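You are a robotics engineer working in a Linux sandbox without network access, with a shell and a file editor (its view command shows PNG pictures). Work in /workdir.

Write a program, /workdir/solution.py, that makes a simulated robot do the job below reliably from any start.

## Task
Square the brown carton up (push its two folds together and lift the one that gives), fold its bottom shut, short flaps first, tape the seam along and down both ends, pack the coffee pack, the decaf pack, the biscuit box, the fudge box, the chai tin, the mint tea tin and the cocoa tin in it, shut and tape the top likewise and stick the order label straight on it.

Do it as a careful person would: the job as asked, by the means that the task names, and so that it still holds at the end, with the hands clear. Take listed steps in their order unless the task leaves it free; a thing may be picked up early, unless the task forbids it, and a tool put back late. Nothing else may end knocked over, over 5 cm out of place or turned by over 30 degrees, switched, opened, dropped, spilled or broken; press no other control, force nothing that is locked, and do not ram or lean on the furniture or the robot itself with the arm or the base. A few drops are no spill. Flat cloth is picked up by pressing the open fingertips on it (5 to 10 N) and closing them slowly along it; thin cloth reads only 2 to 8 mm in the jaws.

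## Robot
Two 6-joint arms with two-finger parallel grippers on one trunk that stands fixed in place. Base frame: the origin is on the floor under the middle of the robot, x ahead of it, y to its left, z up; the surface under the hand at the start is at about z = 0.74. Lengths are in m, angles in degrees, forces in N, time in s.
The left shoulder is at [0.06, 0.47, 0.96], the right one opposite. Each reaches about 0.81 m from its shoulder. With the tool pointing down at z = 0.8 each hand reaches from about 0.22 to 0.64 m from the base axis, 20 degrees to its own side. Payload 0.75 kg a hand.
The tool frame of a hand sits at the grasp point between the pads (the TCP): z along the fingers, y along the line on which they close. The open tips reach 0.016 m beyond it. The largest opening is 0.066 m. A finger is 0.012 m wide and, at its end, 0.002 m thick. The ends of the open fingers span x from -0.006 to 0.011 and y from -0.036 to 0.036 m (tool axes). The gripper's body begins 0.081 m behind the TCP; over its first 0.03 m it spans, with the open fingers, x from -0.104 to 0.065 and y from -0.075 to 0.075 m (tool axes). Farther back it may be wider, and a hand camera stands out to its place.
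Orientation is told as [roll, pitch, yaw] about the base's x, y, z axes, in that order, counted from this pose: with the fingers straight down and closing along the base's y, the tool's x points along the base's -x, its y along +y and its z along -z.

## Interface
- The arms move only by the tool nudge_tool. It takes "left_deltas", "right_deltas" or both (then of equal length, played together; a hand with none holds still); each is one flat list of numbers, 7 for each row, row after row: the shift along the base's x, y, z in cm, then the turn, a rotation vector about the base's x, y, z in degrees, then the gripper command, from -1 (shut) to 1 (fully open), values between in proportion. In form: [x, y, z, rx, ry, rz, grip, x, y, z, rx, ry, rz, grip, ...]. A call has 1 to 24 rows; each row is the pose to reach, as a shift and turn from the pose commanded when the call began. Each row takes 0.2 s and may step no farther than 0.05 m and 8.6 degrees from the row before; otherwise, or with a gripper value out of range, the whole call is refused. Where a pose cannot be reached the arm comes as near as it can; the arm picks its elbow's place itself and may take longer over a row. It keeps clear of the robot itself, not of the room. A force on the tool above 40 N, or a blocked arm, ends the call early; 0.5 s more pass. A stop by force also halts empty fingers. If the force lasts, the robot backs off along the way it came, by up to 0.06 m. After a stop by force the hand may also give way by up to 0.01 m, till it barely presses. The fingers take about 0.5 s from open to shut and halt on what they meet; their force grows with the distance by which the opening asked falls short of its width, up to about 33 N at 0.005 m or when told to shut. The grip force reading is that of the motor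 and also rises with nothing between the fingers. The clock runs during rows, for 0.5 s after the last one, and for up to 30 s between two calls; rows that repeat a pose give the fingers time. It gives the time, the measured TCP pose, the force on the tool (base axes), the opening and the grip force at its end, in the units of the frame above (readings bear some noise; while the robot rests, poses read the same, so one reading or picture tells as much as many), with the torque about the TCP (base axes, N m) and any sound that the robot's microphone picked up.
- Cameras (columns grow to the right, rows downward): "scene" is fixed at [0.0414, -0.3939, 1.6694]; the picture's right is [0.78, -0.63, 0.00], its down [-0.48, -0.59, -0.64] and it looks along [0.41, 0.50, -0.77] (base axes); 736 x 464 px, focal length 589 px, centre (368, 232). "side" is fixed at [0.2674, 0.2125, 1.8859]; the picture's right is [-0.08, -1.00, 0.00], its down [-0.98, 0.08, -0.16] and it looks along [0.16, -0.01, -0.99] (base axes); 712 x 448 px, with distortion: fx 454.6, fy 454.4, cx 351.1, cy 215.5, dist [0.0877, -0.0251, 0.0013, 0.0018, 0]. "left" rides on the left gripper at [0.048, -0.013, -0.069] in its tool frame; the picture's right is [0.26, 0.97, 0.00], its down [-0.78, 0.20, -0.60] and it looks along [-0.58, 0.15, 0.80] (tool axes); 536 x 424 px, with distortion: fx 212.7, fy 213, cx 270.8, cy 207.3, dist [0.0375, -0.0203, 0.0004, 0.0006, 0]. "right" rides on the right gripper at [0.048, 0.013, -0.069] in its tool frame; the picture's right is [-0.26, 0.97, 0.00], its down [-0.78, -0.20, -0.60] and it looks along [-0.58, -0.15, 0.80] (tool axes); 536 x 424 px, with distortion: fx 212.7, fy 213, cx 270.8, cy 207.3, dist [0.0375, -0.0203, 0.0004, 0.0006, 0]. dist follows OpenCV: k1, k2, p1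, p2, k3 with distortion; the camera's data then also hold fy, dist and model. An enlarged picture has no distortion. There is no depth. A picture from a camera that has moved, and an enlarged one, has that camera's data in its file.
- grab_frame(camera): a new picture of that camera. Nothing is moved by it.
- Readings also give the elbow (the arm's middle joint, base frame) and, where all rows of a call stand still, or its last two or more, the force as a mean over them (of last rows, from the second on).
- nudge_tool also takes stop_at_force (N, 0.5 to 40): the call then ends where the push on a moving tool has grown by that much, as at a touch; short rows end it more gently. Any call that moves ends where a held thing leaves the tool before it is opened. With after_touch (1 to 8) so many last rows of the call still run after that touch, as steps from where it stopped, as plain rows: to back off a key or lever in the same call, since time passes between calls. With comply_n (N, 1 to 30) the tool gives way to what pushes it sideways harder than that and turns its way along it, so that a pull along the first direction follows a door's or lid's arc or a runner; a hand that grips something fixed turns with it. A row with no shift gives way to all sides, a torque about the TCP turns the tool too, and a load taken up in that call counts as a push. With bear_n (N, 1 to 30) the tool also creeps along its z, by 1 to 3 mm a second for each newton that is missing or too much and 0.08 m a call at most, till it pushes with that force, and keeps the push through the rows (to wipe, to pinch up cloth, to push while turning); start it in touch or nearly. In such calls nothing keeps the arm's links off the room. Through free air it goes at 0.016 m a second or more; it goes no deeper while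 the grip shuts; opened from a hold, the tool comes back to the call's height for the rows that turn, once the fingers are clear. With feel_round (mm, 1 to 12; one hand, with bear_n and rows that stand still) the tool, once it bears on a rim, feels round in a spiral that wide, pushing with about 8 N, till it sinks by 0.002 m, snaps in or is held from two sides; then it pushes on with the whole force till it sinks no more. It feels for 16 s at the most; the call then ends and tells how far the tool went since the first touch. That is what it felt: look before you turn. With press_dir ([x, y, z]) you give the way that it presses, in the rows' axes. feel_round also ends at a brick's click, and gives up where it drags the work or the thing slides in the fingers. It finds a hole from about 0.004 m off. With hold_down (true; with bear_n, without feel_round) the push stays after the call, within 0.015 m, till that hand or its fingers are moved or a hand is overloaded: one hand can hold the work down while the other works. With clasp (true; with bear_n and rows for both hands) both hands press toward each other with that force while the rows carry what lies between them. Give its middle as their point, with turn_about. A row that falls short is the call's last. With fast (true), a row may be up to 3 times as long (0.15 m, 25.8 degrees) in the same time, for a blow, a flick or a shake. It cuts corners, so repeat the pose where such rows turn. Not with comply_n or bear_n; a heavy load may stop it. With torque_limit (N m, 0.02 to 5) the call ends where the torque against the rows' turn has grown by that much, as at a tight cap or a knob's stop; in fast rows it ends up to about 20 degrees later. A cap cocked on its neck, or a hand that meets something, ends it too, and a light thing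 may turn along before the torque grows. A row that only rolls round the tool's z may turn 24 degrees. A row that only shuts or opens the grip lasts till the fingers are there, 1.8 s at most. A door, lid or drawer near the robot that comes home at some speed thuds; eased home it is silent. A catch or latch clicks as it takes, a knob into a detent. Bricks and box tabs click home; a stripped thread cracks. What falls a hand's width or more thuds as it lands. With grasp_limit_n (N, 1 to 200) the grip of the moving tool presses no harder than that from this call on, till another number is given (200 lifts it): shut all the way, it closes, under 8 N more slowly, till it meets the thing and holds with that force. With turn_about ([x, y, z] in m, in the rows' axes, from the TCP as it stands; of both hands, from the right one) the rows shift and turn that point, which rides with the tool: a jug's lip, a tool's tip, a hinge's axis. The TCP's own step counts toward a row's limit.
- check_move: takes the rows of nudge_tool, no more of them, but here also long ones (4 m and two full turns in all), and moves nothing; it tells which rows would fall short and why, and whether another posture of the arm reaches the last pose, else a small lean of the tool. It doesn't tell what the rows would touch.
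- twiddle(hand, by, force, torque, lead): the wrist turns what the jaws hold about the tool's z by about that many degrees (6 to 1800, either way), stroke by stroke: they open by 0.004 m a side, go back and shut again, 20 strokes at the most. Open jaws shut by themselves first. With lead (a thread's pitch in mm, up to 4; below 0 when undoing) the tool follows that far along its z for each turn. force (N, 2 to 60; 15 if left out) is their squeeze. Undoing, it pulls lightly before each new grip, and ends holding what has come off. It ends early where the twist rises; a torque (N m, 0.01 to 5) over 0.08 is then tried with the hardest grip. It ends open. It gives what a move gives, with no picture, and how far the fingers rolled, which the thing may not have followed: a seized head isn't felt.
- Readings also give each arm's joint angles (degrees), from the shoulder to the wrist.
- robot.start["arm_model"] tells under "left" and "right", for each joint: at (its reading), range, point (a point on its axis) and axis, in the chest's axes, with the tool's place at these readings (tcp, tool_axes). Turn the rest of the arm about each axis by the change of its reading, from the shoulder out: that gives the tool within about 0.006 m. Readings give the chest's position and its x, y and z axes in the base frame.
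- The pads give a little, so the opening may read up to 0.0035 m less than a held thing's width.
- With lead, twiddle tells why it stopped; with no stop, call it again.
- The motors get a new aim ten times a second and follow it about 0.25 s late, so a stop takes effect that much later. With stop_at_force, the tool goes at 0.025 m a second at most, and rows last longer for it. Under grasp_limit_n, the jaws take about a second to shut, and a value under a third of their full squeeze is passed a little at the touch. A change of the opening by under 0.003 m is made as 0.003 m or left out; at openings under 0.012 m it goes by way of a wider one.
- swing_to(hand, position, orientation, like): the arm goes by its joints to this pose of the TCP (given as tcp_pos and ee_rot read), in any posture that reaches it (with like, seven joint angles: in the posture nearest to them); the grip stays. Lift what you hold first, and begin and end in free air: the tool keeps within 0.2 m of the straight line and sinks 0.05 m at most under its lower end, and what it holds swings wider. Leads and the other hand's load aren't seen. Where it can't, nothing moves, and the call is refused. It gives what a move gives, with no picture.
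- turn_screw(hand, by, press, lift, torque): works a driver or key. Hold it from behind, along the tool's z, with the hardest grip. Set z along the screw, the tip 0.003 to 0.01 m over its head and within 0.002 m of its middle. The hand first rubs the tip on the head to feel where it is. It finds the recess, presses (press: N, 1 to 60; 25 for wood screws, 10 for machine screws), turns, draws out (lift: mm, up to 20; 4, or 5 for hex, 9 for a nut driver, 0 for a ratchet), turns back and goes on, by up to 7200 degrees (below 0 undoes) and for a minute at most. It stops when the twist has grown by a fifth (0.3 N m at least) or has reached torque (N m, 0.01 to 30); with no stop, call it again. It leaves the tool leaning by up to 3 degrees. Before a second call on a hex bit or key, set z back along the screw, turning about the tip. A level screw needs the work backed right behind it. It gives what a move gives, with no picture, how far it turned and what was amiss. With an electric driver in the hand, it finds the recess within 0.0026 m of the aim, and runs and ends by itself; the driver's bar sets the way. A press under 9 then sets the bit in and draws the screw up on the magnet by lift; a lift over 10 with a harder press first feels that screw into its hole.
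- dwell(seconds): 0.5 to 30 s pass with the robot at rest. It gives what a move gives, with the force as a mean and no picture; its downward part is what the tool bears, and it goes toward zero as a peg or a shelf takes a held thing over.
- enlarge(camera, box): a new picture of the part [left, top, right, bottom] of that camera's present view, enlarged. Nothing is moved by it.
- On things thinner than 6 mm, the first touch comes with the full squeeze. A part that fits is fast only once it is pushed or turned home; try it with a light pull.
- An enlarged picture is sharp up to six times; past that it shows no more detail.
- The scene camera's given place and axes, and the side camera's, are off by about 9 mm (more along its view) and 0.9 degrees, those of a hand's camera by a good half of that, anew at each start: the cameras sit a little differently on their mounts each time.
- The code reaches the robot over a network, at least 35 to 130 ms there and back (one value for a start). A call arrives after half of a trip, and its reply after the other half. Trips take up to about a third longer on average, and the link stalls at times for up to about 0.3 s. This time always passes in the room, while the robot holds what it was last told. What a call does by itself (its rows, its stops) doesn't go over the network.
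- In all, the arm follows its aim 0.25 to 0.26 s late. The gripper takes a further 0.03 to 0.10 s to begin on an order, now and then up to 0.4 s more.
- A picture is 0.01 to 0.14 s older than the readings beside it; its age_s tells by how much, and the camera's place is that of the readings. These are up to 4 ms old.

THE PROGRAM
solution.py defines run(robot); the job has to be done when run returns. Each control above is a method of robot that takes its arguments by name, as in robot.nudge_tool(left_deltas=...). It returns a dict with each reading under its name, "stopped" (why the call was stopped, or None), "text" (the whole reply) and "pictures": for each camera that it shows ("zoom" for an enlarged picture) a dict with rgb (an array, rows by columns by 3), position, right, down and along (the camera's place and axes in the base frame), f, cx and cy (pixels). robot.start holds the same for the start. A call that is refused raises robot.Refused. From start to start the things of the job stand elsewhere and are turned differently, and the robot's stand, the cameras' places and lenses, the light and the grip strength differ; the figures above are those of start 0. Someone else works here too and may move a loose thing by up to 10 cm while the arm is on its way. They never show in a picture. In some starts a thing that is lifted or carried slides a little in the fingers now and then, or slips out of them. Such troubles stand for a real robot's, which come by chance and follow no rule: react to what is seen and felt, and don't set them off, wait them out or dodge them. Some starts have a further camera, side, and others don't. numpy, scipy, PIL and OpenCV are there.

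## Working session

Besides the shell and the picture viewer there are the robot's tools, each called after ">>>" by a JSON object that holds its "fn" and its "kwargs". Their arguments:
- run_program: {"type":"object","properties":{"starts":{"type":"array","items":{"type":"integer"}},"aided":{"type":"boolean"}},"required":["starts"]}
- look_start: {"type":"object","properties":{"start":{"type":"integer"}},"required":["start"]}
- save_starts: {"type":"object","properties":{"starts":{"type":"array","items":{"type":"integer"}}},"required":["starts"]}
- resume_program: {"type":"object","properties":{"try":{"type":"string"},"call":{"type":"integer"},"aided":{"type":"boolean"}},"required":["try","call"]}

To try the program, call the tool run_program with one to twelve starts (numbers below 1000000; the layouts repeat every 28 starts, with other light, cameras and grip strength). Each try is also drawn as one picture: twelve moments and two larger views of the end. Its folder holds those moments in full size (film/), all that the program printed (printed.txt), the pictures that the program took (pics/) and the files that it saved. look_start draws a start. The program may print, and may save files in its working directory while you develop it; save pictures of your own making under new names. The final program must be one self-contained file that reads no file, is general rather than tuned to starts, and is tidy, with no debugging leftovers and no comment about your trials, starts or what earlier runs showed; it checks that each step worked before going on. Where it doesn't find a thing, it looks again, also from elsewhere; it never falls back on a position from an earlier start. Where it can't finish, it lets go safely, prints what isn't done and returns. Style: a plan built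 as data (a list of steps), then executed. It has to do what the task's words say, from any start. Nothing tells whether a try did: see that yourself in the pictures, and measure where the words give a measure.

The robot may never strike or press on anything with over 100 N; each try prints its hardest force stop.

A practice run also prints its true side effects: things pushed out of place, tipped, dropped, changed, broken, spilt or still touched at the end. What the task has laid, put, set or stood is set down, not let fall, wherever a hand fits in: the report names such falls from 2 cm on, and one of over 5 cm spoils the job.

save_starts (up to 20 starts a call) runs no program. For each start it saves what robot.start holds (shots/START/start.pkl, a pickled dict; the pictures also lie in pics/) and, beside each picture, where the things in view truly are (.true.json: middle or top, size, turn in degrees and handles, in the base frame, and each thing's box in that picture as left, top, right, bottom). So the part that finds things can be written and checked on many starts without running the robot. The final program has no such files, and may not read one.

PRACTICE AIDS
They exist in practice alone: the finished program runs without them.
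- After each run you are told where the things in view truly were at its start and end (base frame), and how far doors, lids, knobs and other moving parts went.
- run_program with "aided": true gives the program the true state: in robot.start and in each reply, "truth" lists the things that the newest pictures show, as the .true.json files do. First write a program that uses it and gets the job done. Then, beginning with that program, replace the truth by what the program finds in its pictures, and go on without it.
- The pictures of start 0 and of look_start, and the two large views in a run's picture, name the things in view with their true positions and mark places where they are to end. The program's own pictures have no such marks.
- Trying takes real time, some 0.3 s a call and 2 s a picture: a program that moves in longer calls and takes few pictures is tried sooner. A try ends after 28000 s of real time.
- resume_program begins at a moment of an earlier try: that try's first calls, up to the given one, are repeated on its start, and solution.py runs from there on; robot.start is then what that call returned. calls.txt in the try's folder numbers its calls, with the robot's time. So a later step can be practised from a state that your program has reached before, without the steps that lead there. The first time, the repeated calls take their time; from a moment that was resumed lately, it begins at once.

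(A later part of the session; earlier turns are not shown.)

```bash
cd /workdir; sed -n '1149,1200p' runs/110_start4/solution.py; cat runs/110_start4/log.txt | cut -c1-260 | tail -22;  sed -n '1155,1175p' runs/111_start4/solution.py; cat runs/111_start4/log.txt | cut -c1-260 | tail -12
```

```text
def label_grip(tilt,skew,g,depth=0.016):
    """tool pose in the label's frame: x from its free end inward"""
    Rm=rot(Y,tilt)@rot(Z,skew)@tool_axes(X,Z*g)
    return Pose(vec(-0.057+depth,0,0)-Rm@vec(0.0025,0,0.016),Rm)


START=4
def experiment(robot):
    rig,L,R=begin(robot); known(rig,[])
    B=boxframe(rig,'scene'); rig.box=(B,(0.25,0.18,0.11)); T=topframe(B,0).shifted(0.002*Z); h=hd(T)
    P=Pose(vec(0.645,-0.47,0.815)); E=T@Pose(vec(0,-0.044,0))
    rig.known['gun']=(Pose(vec(0.416,-0.526,0.769),rot(Z,9)),(0.307,0.125,0.058)); rig.known.pop('order label',None); rig.known.pop('red tape gun',None); print(rig.known.keys())
    room=rig.clearance(R,0.03); opts=[]
    for tilt in (35,):
        for skew in (-30,-20,-10,0,10,20,30):
            for g in (1,-1):
                G=label_grip(tilt,skew,g); s=[R.slack(P@G),R.slack((P@G).shifted(-0.04*X)),R.slack((P@G).shifted(0.05*Z-0.08*X)),R.slack(E@G)]
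                print(skew,g,np.round(s),ints(R.postures(P@G)[0][0]),ints(R.postures(E@G)[0][0]),'room %.0f %.0f'%(1000*room(R.postures(P@G)[0][0]),1000*room(R.postures(E@G)[0][0])))
                opts.append((min(min(s),12)-abs(skew)/10,G))
    G=max(opts,key=lambda o:o[0])[1]; KEEP['G']=(G.p,G.R)
    def info(tag,name):
        st(rig,tag,'r'); zoom(rig,'scene',name,R.pose.p+0.03*X,0.16); t=truth(rig).get('order label'); print('    ',t); 
    rig.travel(R,(P@G).shifted(-0.04*X+0.02*Z),(P@G).shifted(-0.035*X),grip=-0.1); rig.settle(R); info('before','a0'); snap(rig,'right','a1')
    rig.move(R,P@G,speed=0.05); rig.settle(R); info('at','a2')
    rig.push(R,R.aim,grip=-1,hold=4); info('gripped','a3'); snap(rig,'right','a4')
    rig.push(R,R.aim.shifted(-0.02*X+0.015*Z)); info('pull','a5')
    rig.push(R,R.aim.shifted(-0.05*X+0.04*Z)); info('pull','a6')
    rig.push(R,R.aim.shifted(-0.02*X+0.06*Z)); info('pull','a7'); snap(rig,'right','a8')


-10 1 [17. 22. 18. 14.] (5,31,116,-144,25,-120) (75,45,77,-52,85,-150) room 7 -18
-10 -1 [17. 22. 18. 15.] (6,31,115,-143,25,59) (75,46,75,-52,86,29) room 7 -18
0 1 [-4. -4. -4. 12.] (0,30,117,179,22,-89) (76,39,89,-58,74,-144) room 7 -18
0 -1 [-4. -4. -4. 13.] (0,30,117,-179,22,89) (76,40,87,-57,75,35) room 7 -18
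10 1 [17. 22. 18. 11.] (-6,31,115,143,25,-59) (76,34,100,-66,64,-136) room 7 -18
10 -1 [17. 22. 18. 11.] (-5,31,116,144,25,120) (76,35,98,-66,64,43) room 7 -18
20 1 [25. 29. 27. 11.] (-11,33,112,118,33,-40) (76,30,109,-79,55,-126) room 6 -18
20 -1 [25. 29. 27. 11.] (-11,33,112,119,33,140) (76,31,108,-78,56,53) room 6 -18
30 1 [33. 37. 38. 11.] (-16,37,106,102,44,-29) (74,28,118,-95,49,-111) room 2 -19
30 -1 [24. 31. 26. 11.] (-15,37,107,103,43,151) (74,28,117,-94,49,68) room 3 -19
before t=971.4 | r s(0,2,9) p(556,-469,824) e(0,0,0) r0.2 F(5,1,-6) o29.6
     {'name': 'order label', 'centre': [0.645, -0.47, 0.815], 'size': [0.076, 0.114, 0.0], 'yaw': -90.0, 'tilt': 0, 'foot_top_z': [0.814, 0.816]}
at t=974.4 | r s(1,4,8) p(591,-470,824) e(1,0,0) r0.4 F(-5,-1,3) o29.6
     {'name': 'order label', 'centre': [0.645, -0.47, 0.815], 'size': [0.076, 0.114, 0.0], 'yaw': -90.0, 'tilt': 0, 'foot_top_z': [0.814, 0.816]}
gripped t=976.4 | r s(1,4,8) p(597,-470,836) e(6,0,12) r1.9 F(-12,0,14) o0.1
     {'name': 'order label', 'centre': [0.649, -0.469, 0.825], 'size': [0.076, 0.114, 0.0], 'yaw': -89.0, 'tilt': 0, 'foot_top_z': [0.815, 0.836]}
pull t=978.2 | r s(1,4,8) p(572,-471,841) e(2,-1,2) r0.6 F(6,0,-4) o0.0
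     {'name': 'order label', 'centre': [0.624, -0.471, 0.828], 'size': [0.076, 0.114, 0.0], 'yaw': -90.0, 'tilt': 5, 'foot_top_z': [0.815, 0.84]}
pull t=980.6 | r s(1,4,8) p(522,-469,881) e(1,1,2) r0.3 F(6,0,-5) o0.0
     {'name': 'order label', 'centre': [0.568, -0.468, 0.848], 'size': [0.076, 0.114, 0.0], 'yaw': -90.0, 'tilt': 36, 'foot_top_z': [0.815, 0.88]}
pull t=983.0 | r s(1,4,8) p(503,-469,943) e(2,1,4) r0.6 F(6,0,-3) o0.0
     {'name': 'order label', 'centre': [0.543, -0.468, 0.903], 'size': [0.076, 0.114, 0.0], 'yaw': -89.0, 'tilt': 46, 'foot_top_z': [0.864, 0.943]}
START=4
def experiment(robot):
    rig,L,R=begin(robot); known(rig,[])
    B=boxframe(rig,'scene'); rig.box=(B,(0.25,0.18,0.11)); T=topframe(B,0).shifted(0.002*Z); h=hd(T)
    E=T@Pose(vec(0,-0.043,0)); G=Pose(*KEEP['G']); rig.known.pop('order label',None)
    def info(tag,name,at=None):
        st(rig,tag); zoom(rig,'scene',name,E.p+0.02*Z,0.2); t=truth(rig).get('order label'); boxframe(rig); print('    ',t and (ints(1000*(T.inv()@vec(*t['centre']))),t['yaw']-h,t.get('tilt')))
    at=lambda dx,dz: E@Pose(vec(dx,0,dz))@G
    rig.travel(R,at(0.028,0.11),speed=0.15,spin=30); rig.move(R,at(0.028,0.09)); rig.settle(R); info('above','a0'); snap(rig,'right','b0')
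    rig.move(R,at(0.028,0.065),speed=0.05); info('touch','a1')
    rig.move(R,at(0.012,0.04),speed=0.05); info('lay','a2'); snap(rig,'right','b1')
    rig.move(R,at(0.003,0.02),speed=0.05); info('lay','a3')
    rig.move(R,at(0.001,0.008),speed=0.05); info('lay','a4'); snap(rig,'right','b2')
    press=lambda x,z,y=0: finger(E@vec(x,y,z),lean(35,h-90),-heading(h),0)
    jp(L,[press(0.04,0.05),press(0.04,0)]); print(rig.clearance(L,0)(L.postures(press(0.04,0))[0][0]))
    rig.travel(L,press(0.04,0.05),press(0.04,0.015),grip=-1); rig.settle(L)
    rig.push(L,press(0.04,0),load=-8*Z); info('press','a5')
    rig.push(R,R.aim,grip=-0.7,hold=2); info('open','a6')
    rig.push(R,at(-0.03,0.012)); info('out','a7')
    rig.move(R,at(-0.06,0.05)); info('away','a8')

     ('(10,-44,22)', -89.51107365164097, 23)
lay t=998.3 | l s(0,0,0) p(299,302,1012) e(-2,3,1) r0.2 F(0,0,-1) o65.7 | r s(-3,8,8) p(333,-70,874) e(1,0,0) r0.4 F(-1,-7,2) o0.0
    B(395,-49,792) hd-21.8 up(0,0,100) phi89.1 res0.3 backT=90 frontT=90 leftT=90 rightT=90
     ('(3,-41,13)', -89.51107365164097, 4)
lay t=999.8 | l s(0,0,0) p(299,302,1012) e(-2,3,1) r0.2 F(0,-1,0) o65.7 | r s(-4,9,2) p(333,-69,870) e(2,-1,7) r0.7 F(-2,-1,9) o0.1
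    B(395,-49,792) hd-21.8 up(0,0,100) phi89.1 res0.3 backT=90 frontT=90 leftT=90 rightT=90
     ('(3,-41,10)', -90.51107365164097, 1)
  jp left (50,69,11,28,82,124) (50,73,11,29,78,121) min (50,69,11,28,78,121) max (50,73,11,29,82,124) slack -7
-0.004479802850699087
  >> t=1006.9 left hand out of reach, approached as far as the arm can: row 12 (row 12: the arm is stretched; short by 0.018 m and 3.0 degrees)
STOP t=1006.9 | l s(0,0,0) p(414,-73,904) e(0,0,0) r0.0 F(-3,3,0) o0.0 | r s(-4,9,2) p(332,-69,869) e(0,0,0) r0.0 F(0,0,10) o0.1
    box ([0.364, -0.13, 0.792], 158.0, 90) backT=90.2 backW=90.9 frontT=90.2 leftT=90.0 leftW=89.1 rightT=90.0 rightW=89.1
```

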